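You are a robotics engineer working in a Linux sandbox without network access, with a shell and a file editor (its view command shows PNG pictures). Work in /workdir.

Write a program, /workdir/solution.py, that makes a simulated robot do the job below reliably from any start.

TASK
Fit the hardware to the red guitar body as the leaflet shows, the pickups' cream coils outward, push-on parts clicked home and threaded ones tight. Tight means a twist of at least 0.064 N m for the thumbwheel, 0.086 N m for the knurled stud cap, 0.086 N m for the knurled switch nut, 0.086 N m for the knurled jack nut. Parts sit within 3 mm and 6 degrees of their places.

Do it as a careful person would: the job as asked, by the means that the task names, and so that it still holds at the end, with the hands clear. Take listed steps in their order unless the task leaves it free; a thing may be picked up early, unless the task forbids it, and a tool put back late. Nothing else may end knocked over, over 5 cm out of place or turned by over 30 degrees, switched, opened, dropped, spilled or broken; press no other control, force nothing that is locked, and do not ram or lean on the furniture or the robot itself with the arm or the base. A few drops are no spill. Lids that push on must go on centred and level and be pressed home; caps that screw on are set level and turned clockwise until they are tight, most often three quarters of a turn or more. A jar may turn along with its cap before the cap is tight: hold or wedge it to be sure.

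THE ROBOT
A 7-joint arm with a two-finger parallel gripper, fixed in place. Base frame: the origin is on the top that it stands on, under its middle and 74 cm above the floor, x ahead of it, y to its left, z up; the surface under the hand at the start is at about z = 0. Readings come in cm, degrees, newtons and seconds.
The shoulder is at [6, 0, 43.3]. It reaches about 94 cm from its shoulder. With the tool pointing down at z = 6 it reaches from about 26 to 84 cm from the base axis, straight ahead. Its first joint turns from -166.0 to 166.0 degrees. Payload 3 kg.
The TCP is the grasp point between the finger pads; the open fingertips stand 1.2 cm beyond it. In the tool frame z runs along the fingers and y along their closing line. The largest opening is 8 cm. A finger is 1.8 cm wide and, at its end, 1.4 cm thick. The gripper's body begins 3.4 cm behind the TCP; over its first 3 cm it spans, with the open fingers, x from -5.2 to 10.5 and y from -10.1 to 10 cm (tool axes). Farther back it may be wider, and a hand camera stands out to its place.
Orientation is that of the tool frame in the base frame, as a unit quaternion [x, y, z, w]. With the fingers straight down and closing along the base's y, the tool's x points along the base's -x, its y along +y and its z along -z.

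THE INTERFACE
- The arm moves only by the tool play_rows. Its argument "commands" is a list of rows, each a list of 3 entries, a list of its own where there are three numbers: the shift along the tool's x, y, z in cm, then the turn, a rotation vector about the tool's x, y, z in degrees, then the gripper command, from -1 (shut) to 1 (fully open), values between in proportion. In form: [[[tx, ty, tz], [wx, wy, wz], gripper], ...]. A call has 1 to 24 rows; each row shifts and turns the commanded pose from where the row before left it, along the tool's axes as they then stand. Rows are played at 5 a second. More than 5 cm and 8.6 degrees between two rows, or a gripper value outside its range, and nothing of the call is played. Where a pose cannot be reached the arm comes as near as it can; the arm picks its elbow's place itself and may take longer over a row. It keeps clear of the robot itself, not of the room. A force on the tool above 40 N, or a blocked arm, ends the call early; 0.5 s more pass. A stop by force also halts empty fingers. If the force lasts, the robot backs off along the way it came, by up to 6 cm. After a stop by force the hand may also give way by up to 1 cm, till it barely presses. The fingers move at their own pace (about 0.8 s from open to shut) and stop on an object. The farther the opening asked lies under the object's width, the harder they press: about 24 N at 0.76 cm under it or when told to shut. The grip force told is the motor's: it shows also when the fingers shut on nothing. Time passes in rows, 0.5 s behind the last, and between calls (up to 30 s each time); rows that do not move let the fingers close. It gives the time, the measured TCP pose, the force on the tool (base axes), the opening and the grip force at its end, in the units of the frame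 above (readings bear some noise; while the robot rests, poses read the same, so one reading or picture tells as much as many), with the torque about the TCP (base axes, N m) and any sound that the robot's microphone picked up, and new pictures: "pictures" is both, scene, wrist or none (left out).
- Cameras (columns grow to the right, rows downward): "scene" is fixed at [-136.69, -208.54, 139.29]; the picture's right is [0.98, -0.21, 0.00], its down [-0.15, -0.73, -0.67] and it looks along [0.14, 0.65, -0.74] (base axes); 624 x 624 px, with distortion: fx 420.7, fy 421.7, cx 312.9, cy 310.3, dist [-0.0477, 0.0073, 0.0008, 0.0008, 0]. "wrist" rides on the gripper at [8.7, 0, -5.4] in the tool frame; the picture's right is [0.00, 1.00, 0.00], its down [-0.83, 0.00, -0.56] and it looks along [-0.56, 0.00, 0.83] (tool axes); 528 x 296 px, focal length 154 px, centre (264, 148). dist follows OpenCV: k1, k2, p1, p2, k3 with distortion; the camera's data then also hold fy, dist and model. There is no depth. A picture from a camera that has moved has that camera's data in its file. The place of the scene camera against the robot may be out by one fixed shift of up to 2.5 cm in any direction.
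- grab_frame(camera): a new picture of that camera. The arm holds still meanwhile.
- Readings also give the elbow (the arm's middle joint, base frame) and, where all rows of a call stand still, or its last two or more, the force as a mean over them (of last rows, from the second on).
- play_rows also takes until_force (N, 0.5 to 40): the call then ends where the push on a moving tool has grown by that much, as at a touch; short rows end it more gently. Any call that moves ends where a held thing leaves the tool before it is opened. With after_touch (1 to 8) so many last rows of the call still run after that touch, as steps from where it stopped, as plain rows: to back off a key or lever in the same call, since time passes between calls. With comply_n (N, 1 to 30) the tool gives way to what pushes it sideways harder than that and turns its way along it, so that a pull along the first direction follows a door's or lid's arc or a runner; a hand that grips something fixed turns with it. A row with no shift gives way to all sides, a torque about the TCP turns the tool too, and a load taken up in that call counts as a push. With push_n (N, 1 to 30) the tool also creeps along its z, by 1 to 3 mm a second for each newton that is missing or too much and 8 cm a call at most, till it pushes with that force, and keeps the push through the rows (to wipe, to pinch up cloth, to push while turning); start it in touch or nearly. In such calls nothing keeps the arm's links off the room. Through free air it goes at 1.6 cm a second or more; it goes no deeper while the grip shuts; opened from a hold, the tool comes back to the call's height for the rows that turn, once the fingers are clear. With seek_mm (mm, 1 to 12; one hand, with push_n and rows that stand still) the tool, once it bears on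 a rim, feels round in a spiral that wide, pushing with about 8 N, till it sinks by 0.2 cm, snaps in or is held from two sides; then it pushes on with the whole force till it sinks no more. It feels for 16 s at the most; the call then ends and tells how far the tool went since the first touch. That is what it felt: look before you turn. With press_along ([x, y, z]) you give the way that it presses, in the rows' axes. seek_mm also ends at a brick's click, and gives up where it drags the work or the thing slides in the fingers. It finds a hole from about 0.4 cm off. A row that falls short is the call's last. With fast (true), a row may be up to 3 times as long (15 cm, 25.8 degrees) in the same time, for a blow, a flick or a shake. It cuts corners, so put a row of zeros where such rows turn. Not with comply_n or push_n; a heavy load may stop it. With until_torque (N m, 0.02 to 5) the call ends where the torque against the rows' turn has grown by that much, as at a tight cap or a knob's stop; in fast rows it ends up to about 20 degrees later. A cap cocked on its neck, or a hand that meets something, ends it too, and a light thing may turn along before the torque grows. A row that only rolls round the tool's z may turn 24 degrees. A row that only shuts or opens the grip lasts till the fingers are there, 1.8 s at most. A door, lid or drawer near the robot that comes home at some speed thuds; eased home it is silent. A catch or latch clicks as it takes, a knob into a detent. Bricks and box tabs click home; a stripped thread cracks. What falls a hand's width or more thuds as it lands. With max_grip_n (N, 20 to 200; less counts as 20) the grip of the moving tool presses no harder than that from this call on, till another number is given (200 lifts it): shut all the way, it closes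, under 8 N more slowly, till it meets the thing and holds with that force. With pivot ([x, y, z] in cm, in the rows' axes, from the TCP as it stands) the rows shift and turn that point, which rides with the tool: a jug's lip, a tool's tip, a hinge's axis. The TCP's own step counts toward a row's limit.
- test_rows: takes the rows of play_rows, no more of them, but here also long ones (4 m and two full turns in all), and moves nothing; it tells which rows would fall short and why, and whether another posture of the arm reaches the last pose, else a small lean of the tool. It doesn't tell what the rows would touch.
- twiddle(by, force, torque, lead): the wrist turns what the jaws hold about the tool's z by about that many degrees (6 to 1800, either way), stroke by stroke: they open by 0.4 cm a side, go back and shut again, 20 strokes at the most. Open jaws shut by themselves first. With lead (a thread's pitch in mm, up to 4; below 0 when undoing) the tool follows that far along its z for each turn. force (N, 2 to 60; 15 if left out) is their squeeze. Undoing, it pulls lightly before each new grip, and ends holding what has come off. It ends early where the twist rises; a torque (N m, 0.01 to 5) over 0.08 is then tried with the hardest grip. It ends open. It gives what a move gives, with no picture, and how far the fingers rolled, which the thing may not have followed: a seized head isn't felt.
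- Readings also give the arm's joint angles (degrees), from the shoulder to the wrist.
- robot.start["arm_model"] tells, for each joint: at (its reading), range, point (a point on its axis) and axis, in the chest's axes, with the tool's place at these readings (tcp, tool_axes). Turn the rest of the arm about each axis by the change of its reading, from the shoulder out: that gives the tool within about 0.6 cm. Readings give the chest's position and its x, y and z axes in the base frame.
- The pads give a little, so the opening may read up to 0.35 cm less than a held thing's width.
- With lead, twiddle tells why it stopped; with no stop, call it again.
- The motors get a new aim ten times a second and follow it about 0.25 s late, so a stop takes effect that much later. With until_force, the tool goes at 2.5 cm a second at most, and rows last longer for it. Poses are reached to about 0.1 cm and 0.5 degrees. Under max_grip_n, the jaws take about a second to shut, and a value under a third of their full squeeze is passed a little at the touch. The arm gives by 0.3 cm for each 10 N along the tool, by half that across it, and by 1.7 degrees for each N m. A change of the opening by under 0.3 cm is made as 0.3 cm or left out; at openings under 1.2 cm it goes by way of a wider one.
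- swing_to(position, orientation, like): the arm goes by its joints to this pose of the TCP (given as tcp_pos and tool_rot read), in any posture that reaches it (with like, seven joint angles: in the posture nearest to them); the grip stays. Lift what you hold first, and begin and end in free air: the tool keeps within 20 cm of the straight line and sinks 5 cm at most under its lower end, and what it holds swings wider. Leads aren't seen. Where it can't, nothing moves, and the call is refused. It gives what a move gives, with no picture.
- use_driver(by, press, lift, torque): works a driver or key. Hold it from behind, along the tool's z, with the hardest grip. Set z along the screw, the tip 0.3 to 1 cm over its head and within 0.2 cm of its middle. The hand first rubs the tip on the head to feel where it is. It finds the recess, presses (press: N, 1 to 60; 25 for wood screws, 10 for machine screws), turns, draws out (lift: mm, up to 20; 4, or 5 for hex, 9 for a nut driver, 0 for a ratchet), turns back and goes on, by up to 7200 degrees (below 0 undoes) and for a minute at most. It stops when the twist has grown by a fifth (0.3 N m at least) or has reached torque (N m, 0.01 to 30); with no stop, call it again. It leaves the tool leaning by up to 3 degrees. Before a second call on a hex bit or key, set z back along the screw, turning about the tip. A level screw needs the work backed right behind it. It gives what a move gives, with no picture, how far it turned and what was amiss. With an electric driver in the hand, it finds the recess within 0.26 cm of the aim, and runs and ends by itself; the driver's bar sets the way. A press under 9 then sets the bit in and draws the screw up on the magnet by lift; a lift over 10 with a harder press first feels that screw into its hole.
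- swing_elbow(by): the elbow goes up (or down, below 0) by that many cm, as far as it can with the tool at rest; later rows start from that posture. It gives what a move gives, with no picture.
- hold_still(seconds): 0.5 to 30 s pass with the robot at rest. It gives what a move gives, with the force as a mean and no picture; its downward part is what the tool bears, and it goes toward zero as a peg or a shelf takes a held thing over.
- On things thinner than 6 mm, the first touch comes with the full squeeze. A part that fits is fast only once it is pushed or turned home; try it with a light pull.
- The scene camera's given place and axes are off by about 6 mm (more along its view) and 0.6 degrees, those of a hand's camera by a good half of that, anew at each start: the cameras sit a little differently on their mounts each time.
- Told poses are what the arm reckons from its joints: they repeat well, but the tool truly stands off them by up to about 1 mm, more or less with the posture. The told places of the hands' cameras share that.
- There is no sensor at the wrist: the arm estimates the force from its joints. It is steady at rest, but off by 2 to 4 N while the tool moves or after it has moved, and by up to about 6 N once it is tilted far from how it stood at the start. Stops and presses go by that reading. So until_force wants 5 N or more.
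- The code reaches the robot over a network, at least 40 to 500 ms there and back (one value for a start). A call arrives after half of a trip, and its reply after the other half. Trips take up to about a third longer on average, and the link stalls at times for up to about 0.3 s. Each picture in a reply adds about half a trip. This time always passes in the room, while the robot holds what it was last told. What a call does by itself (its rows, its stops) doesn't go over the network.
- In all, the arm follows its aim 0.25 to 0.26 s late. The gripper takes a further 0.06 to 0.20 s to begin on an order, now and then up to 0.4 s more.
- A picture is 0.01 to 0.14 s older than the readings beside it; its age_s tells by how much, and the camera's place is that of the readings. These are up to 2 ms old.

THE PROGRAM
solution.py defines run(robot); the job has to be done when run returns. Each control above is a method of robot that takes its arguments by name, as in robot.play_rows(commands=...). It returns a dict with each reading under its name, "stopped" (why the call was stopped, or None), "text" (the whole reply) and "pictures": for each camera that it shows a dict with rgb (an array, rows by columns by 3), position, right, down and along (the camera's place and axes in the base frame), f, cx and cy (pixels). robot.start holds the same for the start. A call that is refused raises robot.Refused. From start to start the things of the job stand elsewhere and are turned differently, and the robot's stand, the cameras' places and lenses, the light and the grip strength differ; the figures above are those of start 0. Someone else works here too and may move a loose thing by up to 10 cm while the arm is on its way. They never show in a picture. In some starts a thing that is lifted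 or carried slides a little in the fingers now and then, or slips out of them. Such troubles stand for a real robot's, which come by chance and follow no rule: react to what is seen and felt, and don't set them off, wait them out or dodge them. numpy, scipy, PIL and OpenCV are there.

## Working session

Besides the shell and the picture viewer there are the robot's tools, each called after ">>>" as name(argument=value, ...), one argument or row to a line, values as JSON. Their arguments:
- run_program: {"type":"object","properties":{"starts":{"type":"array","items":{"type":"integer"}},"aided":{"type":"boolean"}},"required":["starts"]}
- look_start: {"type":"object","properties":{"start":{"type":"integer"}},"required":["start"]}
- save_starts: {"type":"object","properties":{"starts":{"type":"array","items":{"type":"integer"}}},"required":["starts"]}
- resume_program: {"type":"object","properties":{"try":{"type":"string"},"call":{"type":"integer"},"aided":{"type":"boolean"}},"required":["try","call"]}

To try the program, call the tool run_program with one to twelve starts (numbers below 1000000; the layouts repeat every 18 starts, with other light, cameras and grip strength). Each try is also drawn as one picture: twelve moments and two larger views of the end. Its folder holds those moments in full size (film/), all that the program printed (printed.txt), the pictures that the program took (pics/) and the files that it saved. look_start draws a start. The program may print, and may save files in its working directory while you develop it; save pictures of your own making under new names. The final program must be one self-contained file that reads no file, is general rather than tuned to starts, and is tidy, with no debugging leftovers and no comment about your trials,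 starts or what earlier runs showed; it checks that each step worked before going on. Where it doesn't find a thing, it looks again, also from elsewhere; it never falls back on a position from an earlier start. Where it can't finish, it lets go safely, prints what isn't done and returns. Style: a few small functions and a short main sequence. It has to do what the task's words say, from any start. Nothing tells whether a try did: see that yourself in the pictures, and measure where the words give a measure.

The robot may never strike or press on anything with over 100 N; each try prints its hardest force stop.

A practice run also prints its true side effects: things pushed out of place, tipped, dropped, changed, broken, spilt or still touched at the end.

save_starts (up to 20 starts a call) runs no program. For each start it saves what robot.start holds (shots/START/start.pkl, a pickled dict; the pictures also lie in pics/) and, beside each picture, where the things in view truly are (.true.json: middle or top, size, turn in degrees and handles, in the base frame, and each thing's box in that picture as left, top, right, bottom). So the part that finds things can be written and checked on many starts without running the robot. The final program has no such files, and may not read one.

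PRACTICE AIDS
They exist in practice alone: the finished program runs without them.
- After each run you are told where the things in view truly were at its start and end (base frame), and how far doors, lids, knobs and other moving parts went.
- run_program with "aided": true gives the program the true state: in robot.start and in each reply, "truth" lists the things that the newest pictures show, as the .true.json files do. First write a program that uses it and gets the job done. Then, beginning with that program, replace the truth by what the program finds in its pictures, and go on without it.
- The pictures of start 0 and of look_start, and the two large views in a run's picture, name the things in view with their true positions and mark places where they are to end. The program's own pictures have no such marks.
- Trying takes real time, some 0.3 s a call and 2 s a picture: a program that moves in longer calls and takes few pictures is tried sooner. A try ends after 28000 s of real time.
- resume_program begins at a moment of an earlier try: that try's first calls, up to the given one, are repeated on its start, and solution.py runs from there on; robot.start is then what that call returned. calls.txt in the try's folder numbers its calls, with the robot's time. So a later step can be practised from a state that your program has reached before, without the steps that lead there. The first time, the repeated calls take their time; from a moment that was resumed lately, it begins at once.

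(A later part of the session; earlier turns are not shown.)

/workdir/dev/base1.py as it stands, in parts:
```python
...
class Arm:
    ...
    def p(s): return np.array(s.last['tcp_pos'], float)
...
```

>>> run_program(
  starts=[9,10,11,12,13,14,15,16,17],
  aided=true,
)

```text
start 9: the program ran to its end; ended at 41 s after 29 calls; force stops 0; side effects: none; picture: runs/007_start9/film.png
truly, at the start (base frame, cm): guitar body middle [31.0, 18.4, 3.2], turned -92.0 degrees; pickup middle [17.2, -10.8, 1.2], turned -95.0 degrees; pickup middle [23.5, -18.3, 1.2], turned -87.0 degrees; tailpiece middle [17.6, 49.0, 0.7], turned 18.0 degrees; saddle bridge middle [8.9, 61.8, 0.7], turned 75.0 degrees; control plate middle [44.2, 57.1, 1.8], turned -64.0 degrees; switch disc middle [37.3, 57.5, 1.8], turned -64.0 degrees; jack plate middle [40.8, 50.4, 1.8], turned -64.0 degrees; pickup ring middle [37.2, -21.1, 2.1], turned 1.0 degrees; pickup ring middle [43.1, -21.1, 2.1], turned 1.0 degrees; knurled stud cap middle [6.9, 54.5, 0.6], turned 66.0 degrees; knurled stud cap middle [14.3, 66.5, 0.6], turned -154.0 degrees; tone knob middle [26.7, -8.3, 0.7], turned -114.0 degrees; knurled switch nut middle [31.4, -17.2, 2.0], turned -89.0 degrees; parts board middle [39.3, 54.6, 1.1], turned -64.0 degrees
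truly, at the end (base frame, cm): guitar body middle [31.0, 18.4, 3.2], turned -92.0 degrees; pickup middle [17.2, -10.8, 1.2], turned -95.0 degrees; pickup middle [23.5, -18.3, 1.2], turned -87.0 degrees; control plate middle [44.2, 57.1, 1.8], turned -64.0 degrees; pickup ring middle [37.2, -21.1, 2.1], turned 1.0 degrees; pickup ring middle [43.1, -21.1, 2.1], turned 1.0 degrees; volume knob middle [30.7, -33.7, 0.7], turned -147.0 degrees; tone knob middle [12.1, -30.9, 0.7], turned 75.0 degrees

start 10: the program ran to its end; ended at 45 s after 29 calls; force stops 0; side effects: none; picture: runs/007_start10/film.png
truly, at the start (base frame, cm): guitar body middle [31.0, 11.0, 3.2], turned -90.0 degrees; pickup middle [30.7, -17.6, 1.2], turned -171.0 degrees; pickup middle [16.3, -40.8, 1.2], turned 38.0 degrees; tailpiece middle [19.9, 40.9, 0.7], turned 124.0 degrees; saddle bridge middle [13.4, 53.3, 0.7], turned 61.0 degrees; control plate middle [41.2, 42.9, 1.8], turned -89.0 degrees; switch disc middle [35.1, 46.2, 1.8], turned -89.0 degrees; jack plate middle [35.3, 38.2, 1.8], turned -89.0 degrees; pickup ring middle [43.0, -26.7, 2.1], turned 1.0 degrees; pickup ring middle [48.9, -26.6, 2.1], turned 1.0 degrees; thumbwheel middle [29.6, 47.6, 1.9], turned -89.0 degrees; thumbwheel middle [29.7, 42.6, 1.9], turned -89.0 degrees; volume knob middle [20.5, -14.6, 0.7], turned -23.0 degrees; tone knob middle [14.2, -18.9, 0.7], turned -139.0 degrees; volume knob middle [0.8, -20.5, 0.7], turned -13.0 degrees; tone knob middle [28.0, -30.5, 0.7], turned 55.0 degrees
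truly, at the end (base frame, cm): guitar body middle [31.0, 11.0, 3.2], turned -90.0 degrees; pickup middle [30.7, -17.6, 1.2], turned -171.0 degrees; pickup middle [16.3, -40.8, 1.2], turned 38.0 degrees; tailpiece middle [19.9, 40.9, 0.7], turned 124.0 degrees; saddle bridge middle [13.4, 53.3, 0.7], turned 61.0 degrees; control plate middle [41.2, 42.9, 1.8], turned -89.0 degrees; switch disc middle [35.1, 46.2, 1.8], turned -89.0 degrees; jack plate middle [35.3, 38.2, 1.8], turned -89.0 degrees; pickup ring middle [43.0, -26.7, 2.1], turned 1.0 degrees; pickup ring middle [48.9, -26.6, 2.1], turned 1.0 degrees; volume knob middle [20.5, -14.6, 0.7], turned -23.0 degrees; tone knob middle [14.2, -18.9, 0.7], turned -139.0 degrees; volume knob middle [0.8, -20.5, 0.7], turned -13.0 degrees; tone knob middle [28.0, -30.5, 0.7], turned 55.0 degrees; knurled switch nut middle [37.1, -22.8, 2.0], turned -89.0 degrees; switch tip middle [9.8, -35.4, 0.5], turned -115.0 degrees

start 11: the program ran to its end; ended at 36 s after 29 calls; force stops 0; side effects: none; picture: runs/007_start11/film.png
truly, at the start (base frame, cm): guitar body middle [33.2, 15.8, 3.2], turned -91.0 degrees; pickup middle [24.2, -23.5, 1.2], turned -140.0 degrees; pickup middle [38.5, -32.4, 1.2], turned 46.0 degrees; tailpiece middle [12.5, 56.4, 0.7], turned -179.0 degrees; saddle bridge middle [22.3, 62.3, 0.7], turned -164.0 degrees; control plate middle [44.7, 53.8, 1.8], turned -102.0 degrees; jack plate middle [37.9, 50.6, 1.8], turned -102.0 degrees; pickup ring middle [45.3, -16.7, 2.1], turned -4.0 degrees; pickup ring middle [51.2, -17.2, 2.1], turned -4.0 degrees; volume knob middle [19.6, -9.8, 0.7], turned -27.0 degrees; tone knob middle [7.0, -32.2, 0.7],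 turned -61.0 degrees; volume knob middle [28.8, -35.8, 0.7], turned -165.0 degrees; tone knob middle [5.2, -19.7, 0.7], turned -42.0 degrees; knurled switch nut middle [39.8, -12.3, 2.0], turned -94.0 degrees; switch tip middle [12.2, -20.9, 0.5], turned 108.0 degrees; parts board middle [45.7, -16.7, 1.1], turned -94.0 degrees
truly, at the end (base frame, cm): guitar body middle [33.2, 15.8, 3.2], turned -91.0 degrees; pickup middle [24.2, -23.5, 1.2], turned -140.0 degrees; pickup middle [38.5, -32.4, 1.2], turned 46.0 degrees; tailpiece middle [12.5, 56.4, 0.7], turned -179.0 degrees; saddle bridge middle [22.3, 62.3, 0.7], turned -164.0 degrees; control plate middle [44.7, 53.8, 1.8], turned -102.0 degrees; jack plate middle [37.9, 50.6, 1.8], turned -102.0 degrees; pickup ring middle [45.3, -16.7, 2.1], turned -4.0 degrees; pickup ring middle [51.2, -17.2, 2.1], turned -4.0 degrees; tone knob middle [7.0, -32.2, 0.7], turned -61.0 degrees; volume knob middle [28.8, -35.8, 0.7], turned -165.0 degrees; knurled switch nut middle [39.8, -12.3, 2.0], turned -94.0 degrees

start 12: the program ran to its end; ended at 37 s after 29 calls; force stops 0; side effects: none; picture: runs/007_start12/film.png
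truly, at the start (base frame, cm): guitar body middle [32.4, 12.6, 3.2], turned -94.0 degrees; pickup middle [24.9, -24.5, 1.2], turned -88.0 degrees; pickup middle [20.2, -38.3, 1.2], turned 177.0 degrees; tailpiece middle [6.8, 32.7, 0.7], turned 46.0 degrees; saddle bridge middle [21.9, 53.1, 0.7], turned 13.0 degrees; control plate middle [43.4, 50.1, 1.8], turned -79.0 degrees; switch disc middle [36.8, 52.3, 1.8], turned -79.0 degrees; jack plate middle [38.4, 44.5, 1.8], turned -79.0 degrees; pickup ring middle [43.4, -23.4, 2.1], turned -12.0 degrees; pickup ring middle [49.1, -24.7, 2.1], turned -12.0 degrees; thumbwheel middle [31.1, 52.7, 1.9], turned -79.0 degrees; knurled stud cap middle [15.1, 45.2, 0.6], turned -165.0 degrees; thumbwheel middle [32.1, 47.8, 1.9], turned -79.0 degrees; knurled stud cap middle [13.6, 38.1, 0.6], turned -133.0 degrees; knurled switch nut middle [38.5, -18.3, 2.0], turned -102.0 degrees; knurled jack nut middle [33.1, 42.9, 2.0], turned -79.0 degrees
truly, at the end (base frame, cm): guitar body middle [32.4, 12.6, 3.2], turned -94.0 degrees; pickup middle [24.9, -24.5, 1.2], turned -88.0 degrees; pickup middle [20.2, -38.3, 1.2], turned 177.0 degrees; control plate middle [43.4, 50.1, 1.8], turned -79.0 degrees; pickup ring middle [43.4, -23.4, 2.1], turned -12.0 degrees; pickup ring middle [49.1, -24.7, 2.1], turned -12.0 degrees; volume knob middle [7.9, -30.8, 0.7], turned 145.0 degrees

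start 13: the program ran to its end; ended at 37 s after 29 calls; force stops 0; side effects: none; picture: runs/007_start13/film.png
truly, at the start (base frame, cm): guitar body middle [31.2, 11.9, 3.2], turned -90.0 degrees; pickup middle [17.6, -26.7, 1.2], turned -71.0 degrees; pickup middle [29.1, -37.9, 1.2], turned -155.0 degrees; tailpiece middle [19.8, 44.2, 0.7], turned -101.0 degrees; saddle bridge middle [-0.8, 36.2, 0.7], turned 47.0 degrees; control plate middle [40.7, 49.9, 1.8], turned -98.0 degrees; switch disc middle [35.3, 54.2, 1.8], turned -98.0 degrees; jack plate middle [34.2, 46.3, 1.8], turned -98.0 degrees; pickup ring middle [35.7, -20.9, 2.1], turned -3.0 degrees; pickup ring middle [41.6, -21.3, 2.1], turned -3.0 degrees; thumbwheel middle [30.1, 56.4, 1.9], turned -98.0 degrees; knurled stud cap middle [13.9, 44.3, 0.6], turned 124.0 degrees; thumbwheel middle [29.4, 51.5, 1.9], turned -98.0 degrees; knurled stud cap middle [39.9, 37.3, 0.6], turned -15.0 degrees; knurled switch nut middle [30.1, -16.6, 2.0], turned -93.0 degrees; knurled jack nut middle [28.6, 46.5, 2.0], turned -98.0 degrees
truly, at the end (base frame, cm): guitar body middle [31.2, 11.9, 3.2], turned -90.0 degrees; pickup middle [17.6, -26.7, 1.2], turned -71.0 degrees; pickup middle [29.1, -37.9, 1.2], turned -155.0 degrees; tailpiece middle [19.8, 44.2, 0.7], turned -101.0 degrees; saddle bridge middle [-0.8, 36.2, 0.7], turned 47.0 degrees; control plate middle [40.7, 49.9, 1.8], turned -98.0 degrees; pickup ring middle [41.6, -21.3, 2.1], turned -3.0 degrees; switch tip middle [32.9, -30.9, 0.5], turned -159.0 degrees

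start 14: the program ran to its end; ended at 35 s after 29 calls; force stops 0; side effects: none; picture: runs/007_start14/film.png
truly, at the start (base frame, cm): guitar body middle [39.1, -5.6, 3.2], turned -133.0 degrees; pickup middle [6.1, -18.3, 1.2], turned 144.0 degrees; pickup middle [-10.9, -16.3, 1.2], turned -44.0 degrees; tailpiece middle [59.6, 27.0, 0.7], turned 169.0 degrees; saddle bridge middle [40.3, 27.9, 0.7], turned -15.0 degrees; control plate middle [70.0, 8.5, 1.8], turned -135.0 degrees; switch disc middle [68.2, 15.2, 1.8], turned -135.0 degrees; jack plate middle [62.6, 9.5, 1.8], turned -135.0 degrees; pickup ring middle [21.1, -32.7, 2.1], turned -47.0 degrees; pickup ring middle [25.1, -37.0, 2.1], turned -47.0 degrees; knurled stud cap middle [49.5, 28.7, 0.6], turned -33.0 degrees; knurled stud cap middle [43.7, 37.3, 0.6], turned 21.0 degrees; knurled jack nut middle [58.3, 13.1, 2.0], turned -135.0 degrees; parts board middle [66.1, 12.4, 1.1], turned -135.0 degrees
truly, at the end (base frame, cm): guitar body middle [39.1, -5.6, 3.2], turned -133.0 degrees; pickup middle [6.1, -18.3, 1.2], turned 144.0 degrees; pickup middle [-10.9, -16.3, 1.2], turned -44.0 degrees; control plate middle [70.0, 8.5, 1.8], turned -135.0 degrees; pickup ring middle [21.1, -32.7, 2.1], turned -47.0 degrees; pickup ring middle [25.1, -37.0, 2.1], turned -47.0 degrees; tone knob middle [4.7, -46.4, 0.7], turned 35.0 degrees; tone knob middle [19.1, -47.4, 0.7], turned -95.0 degrees; switch tip middle [17.0, -41.7, 0.5], turned -118.0 degrees; parts board middle [21.4, -33.0, 1.1], turned -137.0 degrees

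start 15: the program ran to its end; ended at 32 s after 29 calls; force stops 0; side effects: none; picture: runs/007_start15/film.png
truly, at the start (base frame, cm): guitar body middle [32.7, 9.7, 3.2], turned -87.0 degrees; pickup middle [17.1, -18.1, 1.2], turned -63.0 degrees; pickup middle [22.4, -27.6, 1.2], turned -79.0 degrees; control plate middle [43.5, 45.5, 1.8], turned -90.0 degrees; jack plate middle [37.5, 41.0, 1.8], turned -90.0 degrees; pickup ring middle [38.6, -27.3, 2.1], turned -11.0 degrees; pickup ring middle [44.4, -28.5, 2.1], turned -11.0 degrees; knurled stud cap middle [57.1, 49.8, 0.6], turned 73.0 degrees; knurled switch nut middle [33.7, -22.3, 2.0], turned -101.0 degrees; leaflet middle [61.9, 17.9, 13.3], turned -89.0 degrees; parts board middle [39.0, -27.4, 1.1], turned -101.0 degrees
truly, at the end (base frame, cm): guitar body middle [32.7, 9.7, 3.2], turned -87.0 degrees; pickup middle [17.1, -18.1, 1.2], turned -63.0 degrees; pickup middle [22.4, -27.6, 1.2], turned -79.0 degrees; pickup ring middle [38.6, -27.3, 2.1], turned -11.0 degrees; pickup ring middle [44.4, -28.5, 2.1], turned -11.0 degrees; volume knob middle [1.3, -32.4, 0.7], turned -121.0 degrees; tone knob middle [24.6, -38.5, 0.7], turned 11.0 degrees; volume knob middle [15.2, -36.7, 0.7], turned 73.0 degrees

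start 16: the program ran to its end; ended at 34 s after 29 calls; force stops 0; side effects: none; picture: runs/007_start16/film.png
truly, at the start (base frame, cm): guitar body middle [31.0, -9.0, 3.2], turned -90.0 degrees; pickup middle [15.7, -37.4, 1.2], turned -97.0 degrees; pickup middle [24.7, -61.7, 1.2], turned -9.0 degrees; control plate middle [44.5, 24.2, 1.8], turned -94.0 degrees; switch disc middle [38.7, 28.2, 1.8], turned -94.0 degrees; jack plate middle [38.1, 20.2, 1.8], turned -94.0 degrees; pickup ring middle [41.9, -42.5, 2.1], turned 13.0 degrees; pickup ring middle [47.6, -41.2, 2.1], turned 13.0 degrees; knurled switch nut middle [35.3, -39.9, 2.0], turned -77.0 degrees; leaflet middle [60.3, -1.5, 13.3], turned -88.0 degrees; parts board middle [39.0, 24.6, 1.1], turned -94.0 degrees
truly, at the end (base frame, cm): guitar body middle [31.0, -9.0, 3.2], turned -90.0 degrees; pickup middle [15.7, -37.4, 1.2], turned -97.0 degrees; pickup middle [24.7, -61.7, 1.2], turned -9.0 degrees; control plate middle [44.5, 24.2, 1.8], turned -94.0 degrees; pickup ring middle [41.9, -42.5, 2.1], turned 13.0 degrees; pickup ring middle [47.6, -41.2, 2.1], turned 13.0 degrees; tone knob middle [10.7, -30.7, 0.7], turned 30.0 degrees; volume knob middle [27.8, -43.5, 0.7], turned -9.0 degrees; tone knob middle [7.2, -45.4, 0.7], turned 43.0 degrees; knurled switch nut middle [35.3, -39.9, 2.0], turned -77.0 degrees; parts board middle [42.3, -42.4, 1.1], turned -77.0 degrees

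start 17: the program ran to its end; ended at 37 s after 29 calls; force stops 0; side effects: none; picture: runs/007_start17/film.png
truly, at the start (base frame, cm): guitar body middle [29.6, 21.2, 3.2], turned -93.0 degrees; pickup middle [16.8, -6.6, 1.2], turned -96.0 degrees; pickup middle [23.2, -14.6, 1.2], turned -105.0 degrees; tailpiece middle [20.9, 68.6, 0.7], turned -41.0 degrees; saddle bridge middle [21.8, 50.3, 0.7], turned -150.0 degrees; control plate middle [45.6, 59.7, 1.8], turned -84.0 degrees; switch disc middle [39.2, 62.6, 1.8], turned -84.0 degrees; jack plate middle [40.0, 54.6, 1.8], turned -84.0 degrees; pickup ring middle [38.5, -13.9, 2.1], turned -3.0 degrees; pickup ring middle [44.4, -14.2, 2.1], turned -3.0 degrees; volume knob middle [15.1, -13.8, 0.7], turned 100.0 degrees; tone knob middle [32.9, -27.4, 0.7], turned 166.0 degrees; volume knob middle [22.1, -31.3, 0.7], turned -40.0 degrees; tone knob middle [1.4, -21.2, 0.7], turned -128.0 degrees; knurled switch nut middle [32.9, -9.6, 2.0], turned -93.0 degrees; switch tip middle [36.6, -29.9, 0.5], turned -56.0 degrees
truly, at the end (base frame, cm): guitar body middle [29.6, 21.2, 3.2], turned -93.0 degrees; pickup middle [16.8, -6.6, 1.2], turned -96.0 degrees; pickup middle [23.2, -14.6, 1.2], turned -105.0 degrees; tailpiece middle [20.9, 68.6, 0.7], turned -41.0 degrees; saddle bridge middle [21.8, 50.3, 0.7], turned -150.0 degrees; control plate middle [45.6, 59.7, 1.8], turned -84.0 degrees; jack plate middle [40.0, 54.6, 1.8], turned -84.0 degrees; pickup ring middle [38.5, -13.9, 2.1], turned -3.0 degrees; pickup ring middle [44.4, -14.2, 2.1], turned -3.0 degrees; volume knob middle [15.1, -13.8, 0.7], turned 100.0 degrees; tone knob middle [32.9, -27.4, 0.7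], turned 166.0 degrees; volume knob middle [22.1, -31.3, 0.7], turned -40.0 degrees; tone knob middle [1.4, -21.2, 0.7], turned -128.0 degrees; knurled switch nut middle [32.9, -9.6, 2.0], turned -93.0 degrees; switch tip middle [36.6, -29.9, 0.5], turned -56.0 degrees
```

```bash
cd /workdir; grep -c refused runs/007_*/dbg.txt | tr '\n' ' '; cat > dev/layouts.py <<'EOF'
import pickle,numpy as np,cv2,glob,json
T={}
for s in range(18):
    L=pickle.load(open(glob.glob(f'runs/00[67]_start{s}/log.pkl')[0],'rb'))
    seen={}
    for l in L:
        for t in l['truth'] or []: seen[(t['name'],tuple(np.round(t['centre'])))]=t
    T[s]=list(seen.values())
json.dump(T,open('dev/truth.json','w'))
tiles=[]
for s in range(18):
    im=np.full((450,330,3),255,'u1')
    px=lambda x,y:(int((x+20)*3),int((75-y)*3))
    cv2.circle(im,px(6,0),48,(200,200,200));cv2.circle(im,px(6,0),78,(200,200,200))
    for t in T[s]:
        c,sn=np.cos(np.radians(t['yaw'])),np.sin(np.radians(t['yaw']))
        a,b=t['size'][0]/2,t['size'][1]/2
        P=[px(t['centre'][0]+c*u-sn*v,t['centre'][1]+sn*u+c*v) for u,v in((a,b),(-a,b),(-a,-b),(a,-b))]
        col={'guitar body':(0,0,200),'switch tip':(0,120,255),'leaflet':(200,0,0)}.get(t['name'],(0,0,0))
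        cv2.polylines(im,[np.array(P)],True,col,3 if t['name']=='switch tip' else 1)
    cv2.putText(im,f'{s} n={len(T[s])}',(5,20),0,.6,(0,0,0))
    tiles.append(im)
    near=sorted((round(np.hypot(t['centre'][0]-6,t['centre'][1]),1),t['name'],t['centre'][:2]) for t in T[s] if t['name']!='guitar body')
    print(s,near[:3],near[-1])
cv2.imwrite('pics/m.png',np.vstack([np.hstack(tiles[i*6:i*6+6]) for i in range(3)]))
EOF
python3 dev/layouts.py | sed 's/np.float64//g'
```

```text
runs/007_start10/dbg.txt:0 runs/007_start11/dbg.txt:0 runs/007_start12/dbg.txt:0 runs/007_start13/dbg.txt:0 runs/007_start14/dbg.txt:0 runs/007_start15/dbg.txt:0 runs/007_start16/dbg.txt:0 runs/007_start17/dbg.txt:0 runs/007_start9/dbg.txt:0 0 [((14.0), 'tone knob', [19.8, 2.5]), ((16.8), 'tone knob', [11.5, -15.9]), ((18.9), 'volume knob', [22.9, 8.5])] ((79.6), 'control plate', [48.4, 67.4])
1 [((19.9), 'pickup', [17.7, -16.1]), ((21.2), 'tone knob', [-2.2, -19.6]), ((28.2), 'tone knob', [9.3, -28.0])] ((64.9), 'control plate', [49.2, 48.5])
2 [((18.5), 'volume knob', [5.3, -18.5]), ((23.1), 'tone knob', [10.8, -22.6]), ((26.4), 'tone knob', [26.4, -16.8])] ((68.2), 'tailpiece', [36.8, 60.8])
3 [((20.2), 'tone knob', [1.2, -19.6]), ((27.7), 'knurled stud cap', [16.6, 25.6]), ((29.6), 'pickup', [-1.7, -28.6])] ((57.9), 'control plate', [50.5, 37.0])
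4 [((23.0), 'tone knob', [19.8, -18.4]), ((24.9), 'volume knob', [12.6, -24.0]), ((26.8), 'tone knob', [18.0, -24.0])] ((57.8), 'switch disc', [42.1, 45.1])
5 [((19.8), 'tone knob', [6.8, -19.8]), ((27.5), 'tone knob', [4.6, -27.5]), ((28.3), 'knurled stud cap', [4.5, 28.3])] ((62.5), 'pickup', [57.6, -35.3])
6 [((18.5), 'knurled stud cap', [15.3, 16.0]), ((24.9), 'volume knob', [3.5, -24.8]), ((25.9), 'knurled stud cap', [25.4, 17.2])] ((64.9), 'switch tip', [41.2, -54.5])
7 [((16.6), 'volume knob', [4.3, -16.5]), ((24.2), 'switch tip', [17.9, -21.1]), ((25.0), 'pickup', [-1.0, -24.0])] ((71.6), 'thumbwheel', [76.2, 14.0])
8 [((17.4), 'volume knob', [-0.2, -16.3]), ((24.9), 'tone knob', [-6.3, -21.6]), ((25.3), 'volume knob', [1.0, -24.8])] ((65.1), 'knurled stud cap', [71.1, -0.2])
9 [((15.6), 'pickup', [17.2, -10.8]), ((22.3), 'tone knob', [26.7, -8.3]), ((22.8), 'volume knob', [6.5, -22.8])] ((68.7), 'control plate', [44.2, 57.1])
10 [((20.6), 'tone knob', [14.2, -18.9]), ((20.6), 'volume knob', [20.5, -14.6]), ((21.1), 'volume knob', [0.8, -20.5])] ((66.0), 'knurled stud cap', [62.3, 34.4])
11 [((16.8), 'volume knob', [19.6, -9.8]), ((19.7), 'tone knob', [5.2, -19.7]), ((21.8), 'switch tip', [12.2, -20.9])] ((67.4), 'thumbwheel', [34.4, 61.1])
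12 [((14.1), 'tone knob', [4.7, -14.0]), ((25.0), 'tone knob', [6.4, -25.0]), ((27.3), 'volume knob', [26.1, -18.5])] ((62.5), 'control plate', [43.4, 50.1])
13 [((17.9), 'tone knob', [16.1, -14.8]), ((18.1), 'volume knob', [-2.6, -15.9]), ((24.8), 'tone knob', [22.3, -18.7])] ((61.6), 'switch disc', [35.3, 54.2])
14 [((18.3), 'pickup', [6.1, -18.3]), ((23.5), 'pickup', [-10.9, -16.3]), ((28.4), 'volume knob', [8.3, -28.3])] ((64.6), 'control plate', [70.0, 8.5])
15 [((21.2), 'pickup', [17.1, -18.1]), ((24.5), 'tone knob', [6.8, -24.5]), ((24.8), 'switch tip', [25.8, -14.9])] ((71.4), 'knurled stud cap', [57.1, 49.8])
16 [((19.7), 'volume knob', [4.3, -19.6]), ((23.4), 'knurled stud cap', [22.2, 16.9]), ((26.7), 'knurled stud cap', [20.9, 22.2])] ((64.5), 'pickup', [24.7, -61.7])
17 [((12.7), 'pickup', [16.8, -6.6]), ((16.5), 'volume knob', [15.1, -13.8]), ((21.7), 'tone knob', [1.4, -21.2])] ((71.6), 'control plate', [45.6, 59.7])
```

View /workdir/pics/m.png

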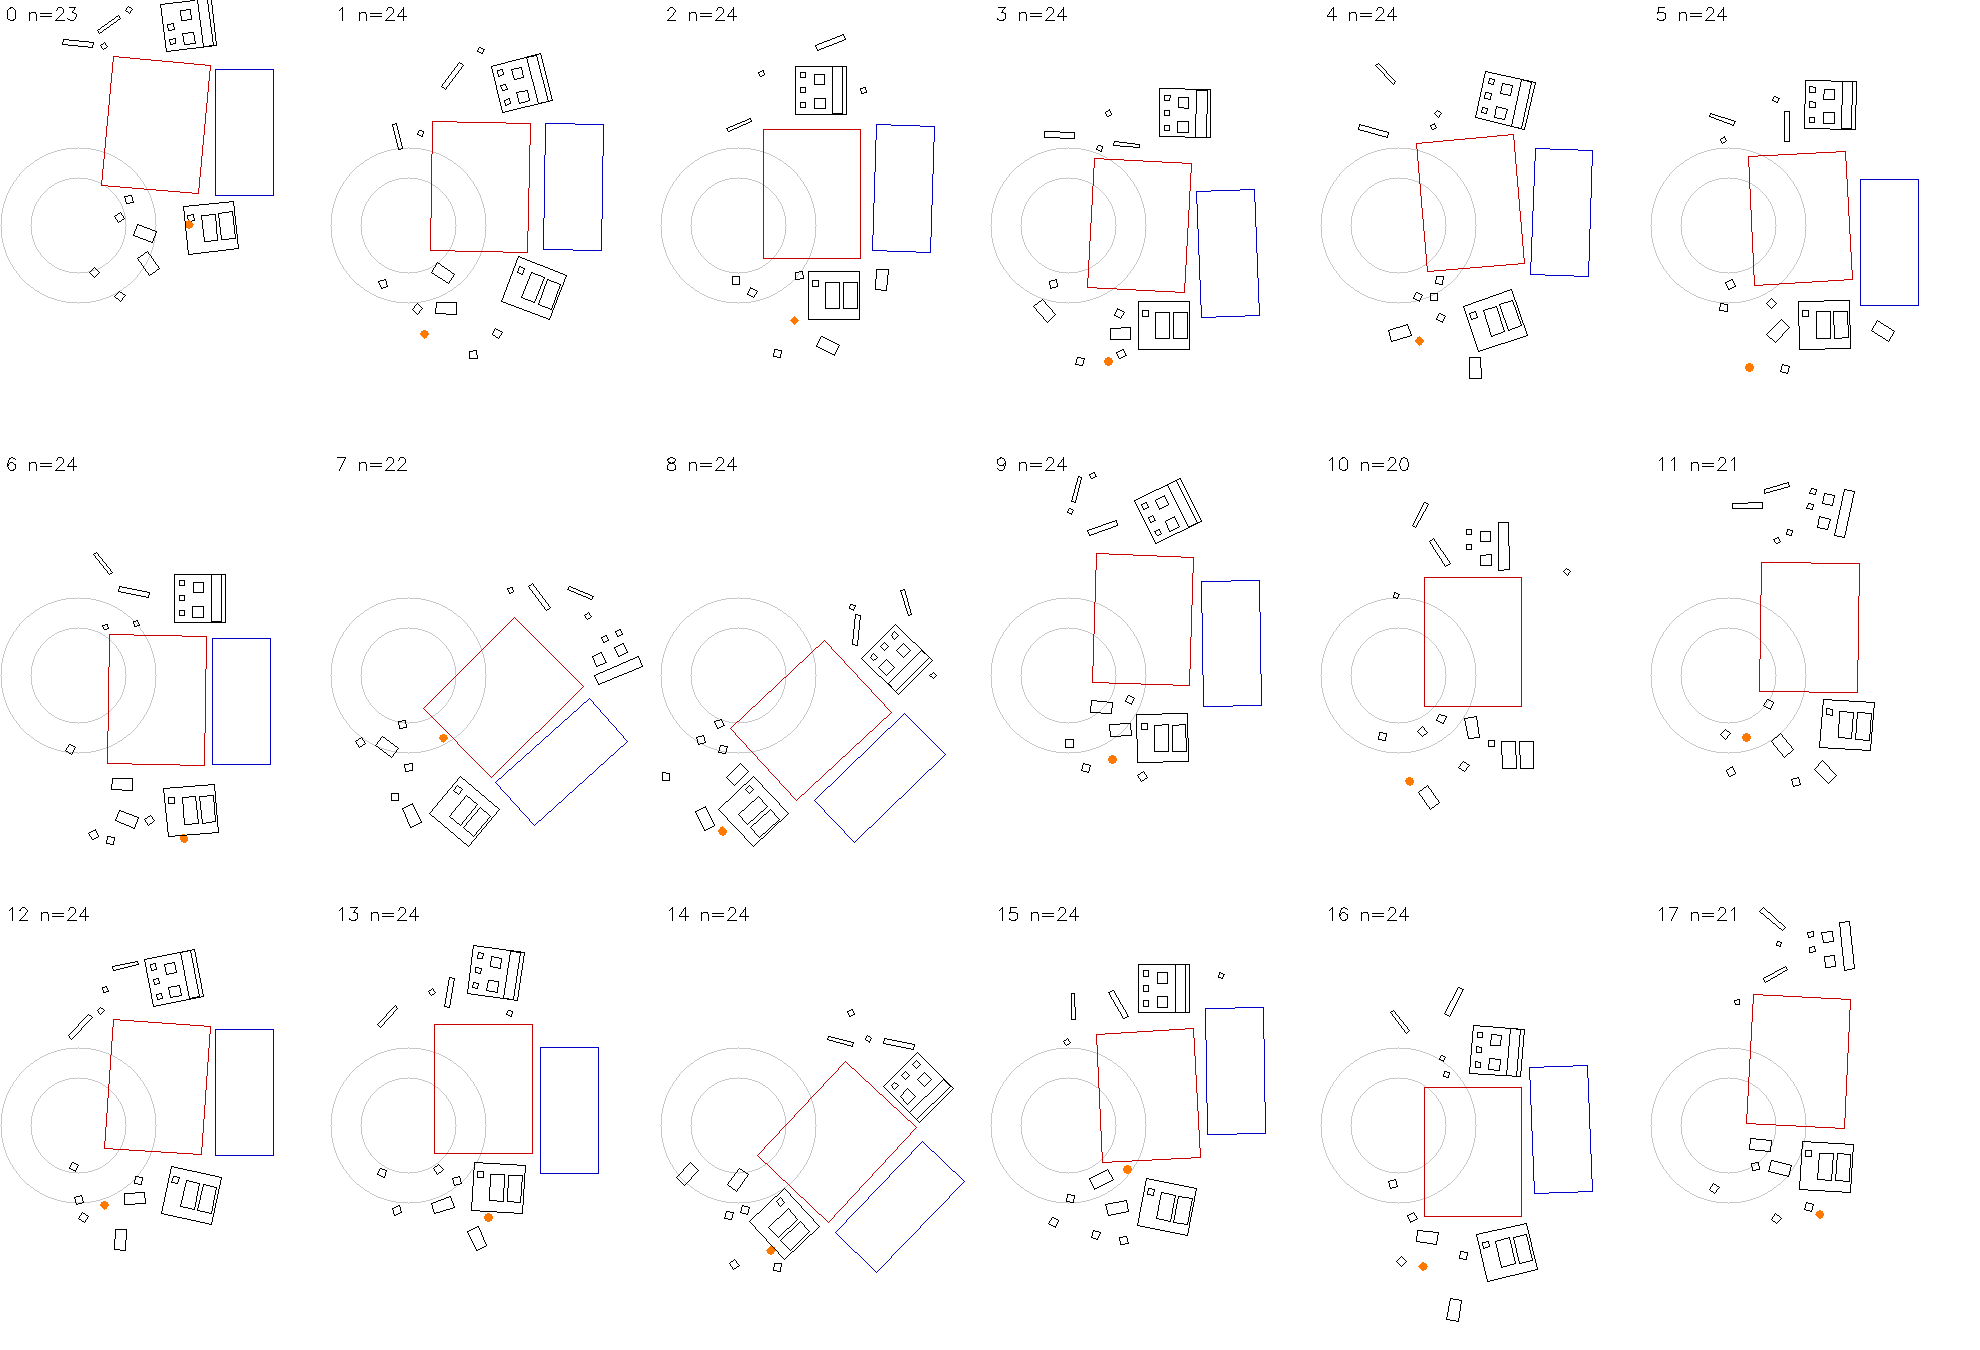

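```bash
cd /workdir; python3 -c "
import pickle,numpy as np,cv2,glob
def L(s): return pickle.load(open(glob.glob(f'runs/00[67]_start{s}/log.pkl')[0],'rb'))
ims=[L(s)[i]['pic']['rgb'] for s,i in [(12,1),(12,2),(12,3),(17,2),(17,3),(17,4),(0,2),(0,4),(0,6),(8,1),(8,2),(16,7)]]
m=np.vstack([np.hstack(ims[i*3:i*3+3]) for i in range(4)])
sc=[pickle.load(open(f'shots/{s}/start.pkl','rb'))['pictures']['scene']['rgb'] for s in (10,11,17)]
m2=cv2.resize(np.hstack(sc),(1584,528),interpolation=cv2.INTER_AREA)
cv2.imwrite('pics/m.png',np.vstack([m,m2])[:,:,::-1])
"
```

```text
(no output)
```

View /workdir/pics/m.png

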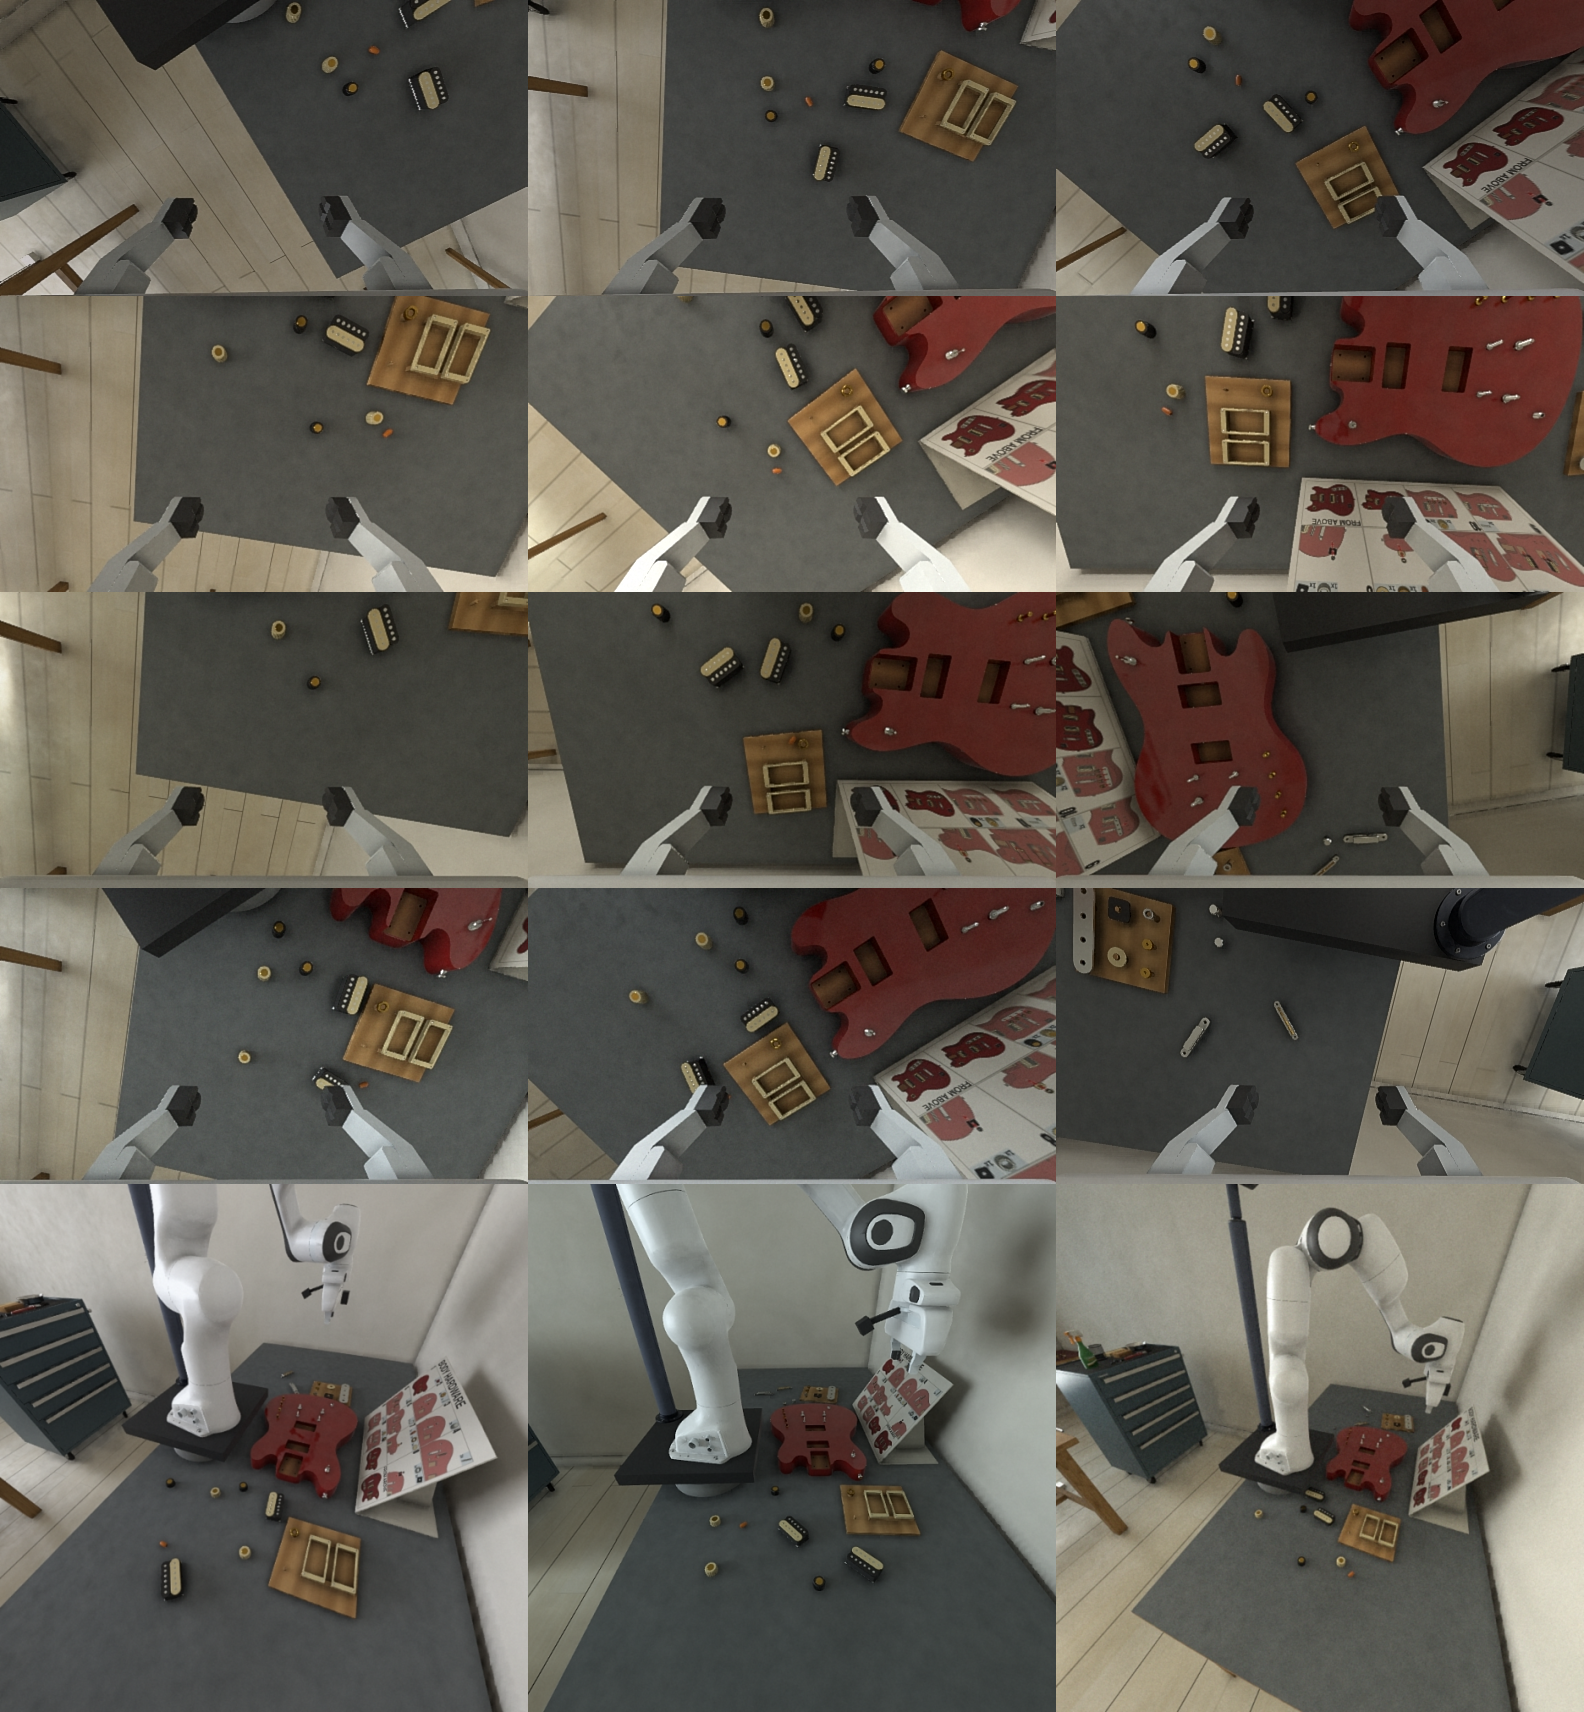

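```bash
cd /workdir; cat > dev/util.py <<'EOF'
import pickle,numpy as np,cv2,glob,json
from scipy.spatial.transform import Rotation as Rot
from scipy.optimize import least_squares
np.set_printoptions(precision=2, suppress=True, linewidth=200)
def survey(s): return pickle.load(open(glob.glob(f'/workdir/runs/00[67]_start{s}/log.pkl')[0],'rb'))
def load(run): return pickle.load(open(glob.glob(f'/workdir/runs/{run}*/log.pkl')[0],'rb'))
class Cam:
    def __init__(s,pic,e=np.zeros(6)):
        A=np.c_[pic['right'],pic['down'],pic['along']]
        U,_,V=np.linalg.svd(A);A=U@V
        s.c=pic['position']+A@e[:3]; s.A=A@Rot.from_rotvec(np.radians(e[3:6])).as_matrix()
        s.f=pic['f']*(1+(e[6] if len(e)>6 else 0)); s.o=np.array([pic['cx'],pic['cy']])-.5; s.rgb=pic['rgb']
    def px(s,P):
        Q=(np.asarray(P)-s.c)@s.A
        return Q[...,:2]/Q[...,2:]*s.f+s.o
    def ray(s,uv):
        uv=np.asarray(uv,float)
        d=np.concatenate([(uv-s.o)/s.f,np.ones(uv.shape[:-1]+(1,))],-1)@s.A.T
        return d/np.linalg.norm(d,axis=-1,keepdims=True)
    def at(s,uv,z):
        d=s.ray(uv); return s.c+d*((z-s.c[2])/d[...,2:])
    def ortho(s,c,yaw,hx,hy,z,res):
        u,v=np.meshgrid(np.arange(-hx,hx,res),-np.arange(-hy,hy,res))
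        cs,sn=np.cos(np.radians(yaw)),np.sin(np.radians(yaw))
        P=np.stack([c[0]+cs*u-sn*v,c[1]+sn*u+cs*v,0*u+z],-1)
        m=s.px(P).astype('f4'); m[(P-s.c)@s.A[:,2]<.1]=-10
        return cv2.remap(s.rgb,m[...,0],m[...,1],cv2.INTER_CUBIC)
def tri(cams,uvs):
    M=np.zeros((3,3));b=np.zeros(3)
    for c,uv in zip(cams,uvs):
        d=c.ray(uv);Q=np.eye(3)-np.outer(d,d);M+=Q;b+=Q@c.c
    return np.linalg.solve(M,b)
def save(name,im): cv2.imwrite('/workdir/pics/'+name+'.png',np.ascontiguousarray(im[:,:,::-1]))
def grid(ims,n):
    ims=list(ims)
    while len(ims)%n: ims.append(np.zeros_like(ims[0]))
    return np.vstack([np.hstack(ims[i:i+n]) for i in range(0,len(ims),n)])
def siftcal(L,nf=6):
    sift=cv2.SIFT_create(contrastThreshold=.02)
    F=[]
    for l in L:
        g=cv2.cvtColor(l['pic']['rgb'],cv2.COLOR_RGB2GRAY);m=np.full(g.shape,255,'u1');m[185:,70:460]=0;m[255:]=0
        k,d=sift.detectAndCompute(g,m);F.append((np.array([x.pt for x in k])-.25,d))
    M=[]
    for i in range(len(L)):
        for j in range(i):
            if F[i][1] is None or F[j][1] is None or len(F[j][1])<2: continue
            mm=[(a.queryIdx,a.trainIdx) for a,b in cv2.BFMatcher().knnMatch(F[i][1],F[j][1],2) if a.distance<.75*b.distance]
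            if len(mm)>2 and np.linalg.norm(L[i]['pic']['position']-L[j]['pic']['position'])>3:
                mm=np.array(mm);M.append((i,j,F[i][0][mm[:,0]],F[j][0][mm[:,1]]))
    def res(e):
        C=[Cam(l['pic'],e) for l in L];out=[]
        for i,j,a,b in M:
            r1,r2=C[i].ray(a),C[j].ray(b);t=C[j].c-C[i].c
            n1=np.cross(t,r1);n2=np.cross(t,r2)
            out.append((n1*r2).sum(1)/np.sqrt((n1**2).sum(1)+(n2**2).sum(1))*154)
        return np.concatenate(out)
    e=np.zeros(nf)
    for sc in (2,.7,.3):
        r=least_squares(res,e,loss='cauchy',f_scale=sc,x_scale=[1,1,1,1,1,1,.01][:nf]);e=r.x
    f=r.fun;g=abs(f)<1
    return e,g.sum(),f[g].std()
EOF
cat > dev/t.py <<'EOF'
from util import *
E={}
for s in range(18):
    L=survey(s);l=L[3];p=l['pic']
    e,n,sd=siftcal(L,7)
    print(s,l['R'].T@(p['position']-l['tcp']),l['R'].T@p['along'],e[:6],round(e[6]*100,2),n,round(sd,2))
    E[s]=siftcal(L)[0]
pickle.dump(E,open('E.pkl','wb'))
EOF
cd dev; python3 t.py
```

```text
Still running in the background as job /tmp/bash_jobs.1000/d91666df937d (pid 1634).
```

```bash
cat /tmp/bash_jobs.1000/d91666df937d/stdout; cat /tmp/bash_jobs.1000/d91666df937d/stderr | tail -5; top -bn1 | head -12
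```

```text
top - 05:45:23 up 31 min,  0 users,  load average: 2.30, 1.84, 1.02
Tasks: 83 total, 2 running, 81 sleep, 0 d-sleep, 0 stopped, 0 zombie
%Cpu(s): 97.6 us,  0.0 sy,  0.0 ni,  0.0 id,  0.0 wa,  0.0 hi,  0.0 si,  2.4 st 
MiB Mem :   3984.7 total,   3462.9 free,    402.7 used,    337.6 buff/cache     
MiB Swap:      0.0 total,      0.0 free,      0.0 used.   3582.0 avail Mem 

  PID USER      PR  NI    VIRT    RES    SHR S  %CPU  %MEM     TIME+ COMMAND
 1638 agent     20   0  632184 136408  56540 R 197.1   3.3  19:37.57 python3.13
    1 root      10 -10   65312  13268   9960 S   0.0   0.3   0:08.38 process_a+
    2 root      20   0       0      0      0 S   0.0   0.0   0:00.00 kthreadd
    3 root      20   0       0      0      0 S   0.0   0.0   0:00.00 pool_work+
    4 root       0 -20       0      0      0 I   0.0   0.0   0:00.00 kworker/R+
```

```bash
kill -- -$(cat /tmp/bash_jobs.1000/d91666df937d/pid); cd /workdir/dev; sed -i '1i import os; os.environ["OPENBLAS_NUM_THREADS"]="1"' util.py; python3 - <<'EOF'
s=open('util.py').read()
s=s.replace("""    e=np.zeros(nf)
    for sc in (2,.7,.3):
        r=least_squares(res,e,loss='cauchy',f_scale=sc,x_scale=[1,1,1,1,1,1,.01][:nf]);e=r.x
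    f=r.fun;g=abs(f)<1
""","""    e=np.zeros(nf)
    for sc in (2,2,1,1,.5,.5,.3,.3,.3,.3):
        f=res(e);J=np.stack([(res(e+1e-4*d)-f)/1e-4 for d in np.eye(nf)],1);w=1/(1+(f/sc)**2)**2
        e=e-np.linalg.solve(J.T@(J*w[:,None])+.5*np.eye(nf),J.T@(w*f)+.5*e)
    g=abs(f)<1
""")
open('util.py','w').write(s)
EOF
time timeout 300 python3 -u t.py
```

```text
0 [ 8.65 -0.   -5.34] [-0.56  0.    0.83] [ 0.06 -0.05  0.16 -0.1   0.09 -0.2 ] -0.43 455 0.36
1 [ 8.67 -0.03 -5.34] [-0.56  0.    0.83] [0.04 0.   0.07 0.17 0.05 0.06] 0.65 555 0.36
2 [ 8.66 -0.   -5.32] [-0.56  0.    0.83] [ 0.02  0.09 -0.27 -0.12 -0.12  0.15] 1.05 585 0.39
3 [ 8.67 -0.06 -5.33] [-0.56  0.    0.83] [-0.15 -0.11 -0.09  0.13 -0.29 -0.02] 0.09 337 0.38
4 [ 8.67 -0.01 -5.37] [-0.56 -0.    0.83] [-0.05  0.1   0.16 -0.28 -0.37 -0.3 ] 0.52 633 0.38
5 [ 8.66 -0.01 -5.34] [-0.56 -0.    0.83] [-0.1  -0.01  0.02 -0.02 -0.44  0.06] 0.61 545 0.35
6 [ 8.69 -0.02 -5.34] [-0.56  0.    0.83] [ 0.18 -0.36 -0.15  0.14 -0.31 -0.15] 0.42 586 0.33
7 [ 8.64 -0.05 -5.33] [-0.56 -0.    0.83] [-0.2   0.01  0.05  0.45 -0.13 -0.25] 0.73 525 0.36
8 [ 8.68 -0.04 -5.32] [-0.56  0.    0.83] [ 0.17  0.01  0.09  0.06  0.07 -0.  ] 0.83 449 0.35
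9 [ 8.66  0.02 -5.32] [-0.56  0.    0.83] [ 0.26  0.42 -0.28  0.18 -0.1   0.03] -0.3 249 0.4
10 [ 8.67  0.05 -5.31] [-0.56  0.    0.83] [-0.    0.07 -0.3  -0.04  0.1  -0.  ] 0.95 478 0.37
11 [ 8.67  0.   -5.33] [-0.56  0.    0.83] [-0.1  -0.1  -0.59  0.02  0.14  0.12] -0.0 667 0.35
12 [ 8.68 -0.01 -5.37] [-0.56  0.    0.83] [ 0.36 -0.06  0.23 -0.04  0.26  0.46] 0.1 340 0.39
13 [ 8.71 -0.01 -5.31] [-0.56  0.    0.83] [ 0.16  0.49  0.18  0.06 -0.16  0.01] -0.84 286 0.35
14 [ 8.67 -0.01 -5.33] [-0.56 -0.    0.83] [ 0.01  0.01 -0.12 -0.35  0.06  0.04] 1.2 431 0.37
15 [ 8.61  0.01 -5.35] [-0.56  0.    0.83] [-0.08  0.22 -1.16 -0.22  0.21  0.19] 2.7 413 0.37
16 [ 8.68 -0.01 -5.33] [-0.56  0.    0.83] [ 0.16 -0.2  -0.29  0.22 -0.23 -0.13] 0.66 466 0.34
17 [ 8.63  0.02 -5.32] [-0.56  0.    0.83] [-0.07 -0.32  0.21 -0.18  0.11 -0.2 ] 0.95 428 0.35
real	0m31.809s
user	0m37.401s
sys	0m2.245s
```

```bash
cd /workdir/dev; cat > t.py <<'EOF'
from util import *
E=pickle.load(open('E.pkl','rb'))
L=load('005_start3')[12:]
ims=[]
for l in [L[2],L[3]]+[survey(3)[i] for i in (1,6,7)]+[survey(16)[i] for i in (1,6,7)]:
    im=(255*(l['pic']['rgb']/255)**.5).astype('u1')
    c=Cam(l['pic'],E[3] if len(ims)<5 else E[16])
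    im=cv2.resize(im,None,fx=2,fy=2,interpolation=cv2.INTER_CUBIC)
    for z in (7,10):
        P=np.array([[16,-12,z],[16,20,z],[-16,20,z],[-16,-12,z]],float)
        for a,b in zip(P,np.roll(P,1,0)):
            for t in np.linspace(0,1,33):
                X=a+t*(b-a)
                if (X-c.c)@c.A[:,2]>1: cv2.circle(im,tuple(np.int32(c.px(X)*2+.5)),1,(0,255,0) if z==10 else (255,255,0),-1)
    ims.append(im[:460] if len(ims)<2 else im[:460])
save('m',grid(ims,2))
EOF
python3 t.py
```

```text
(no output)
```

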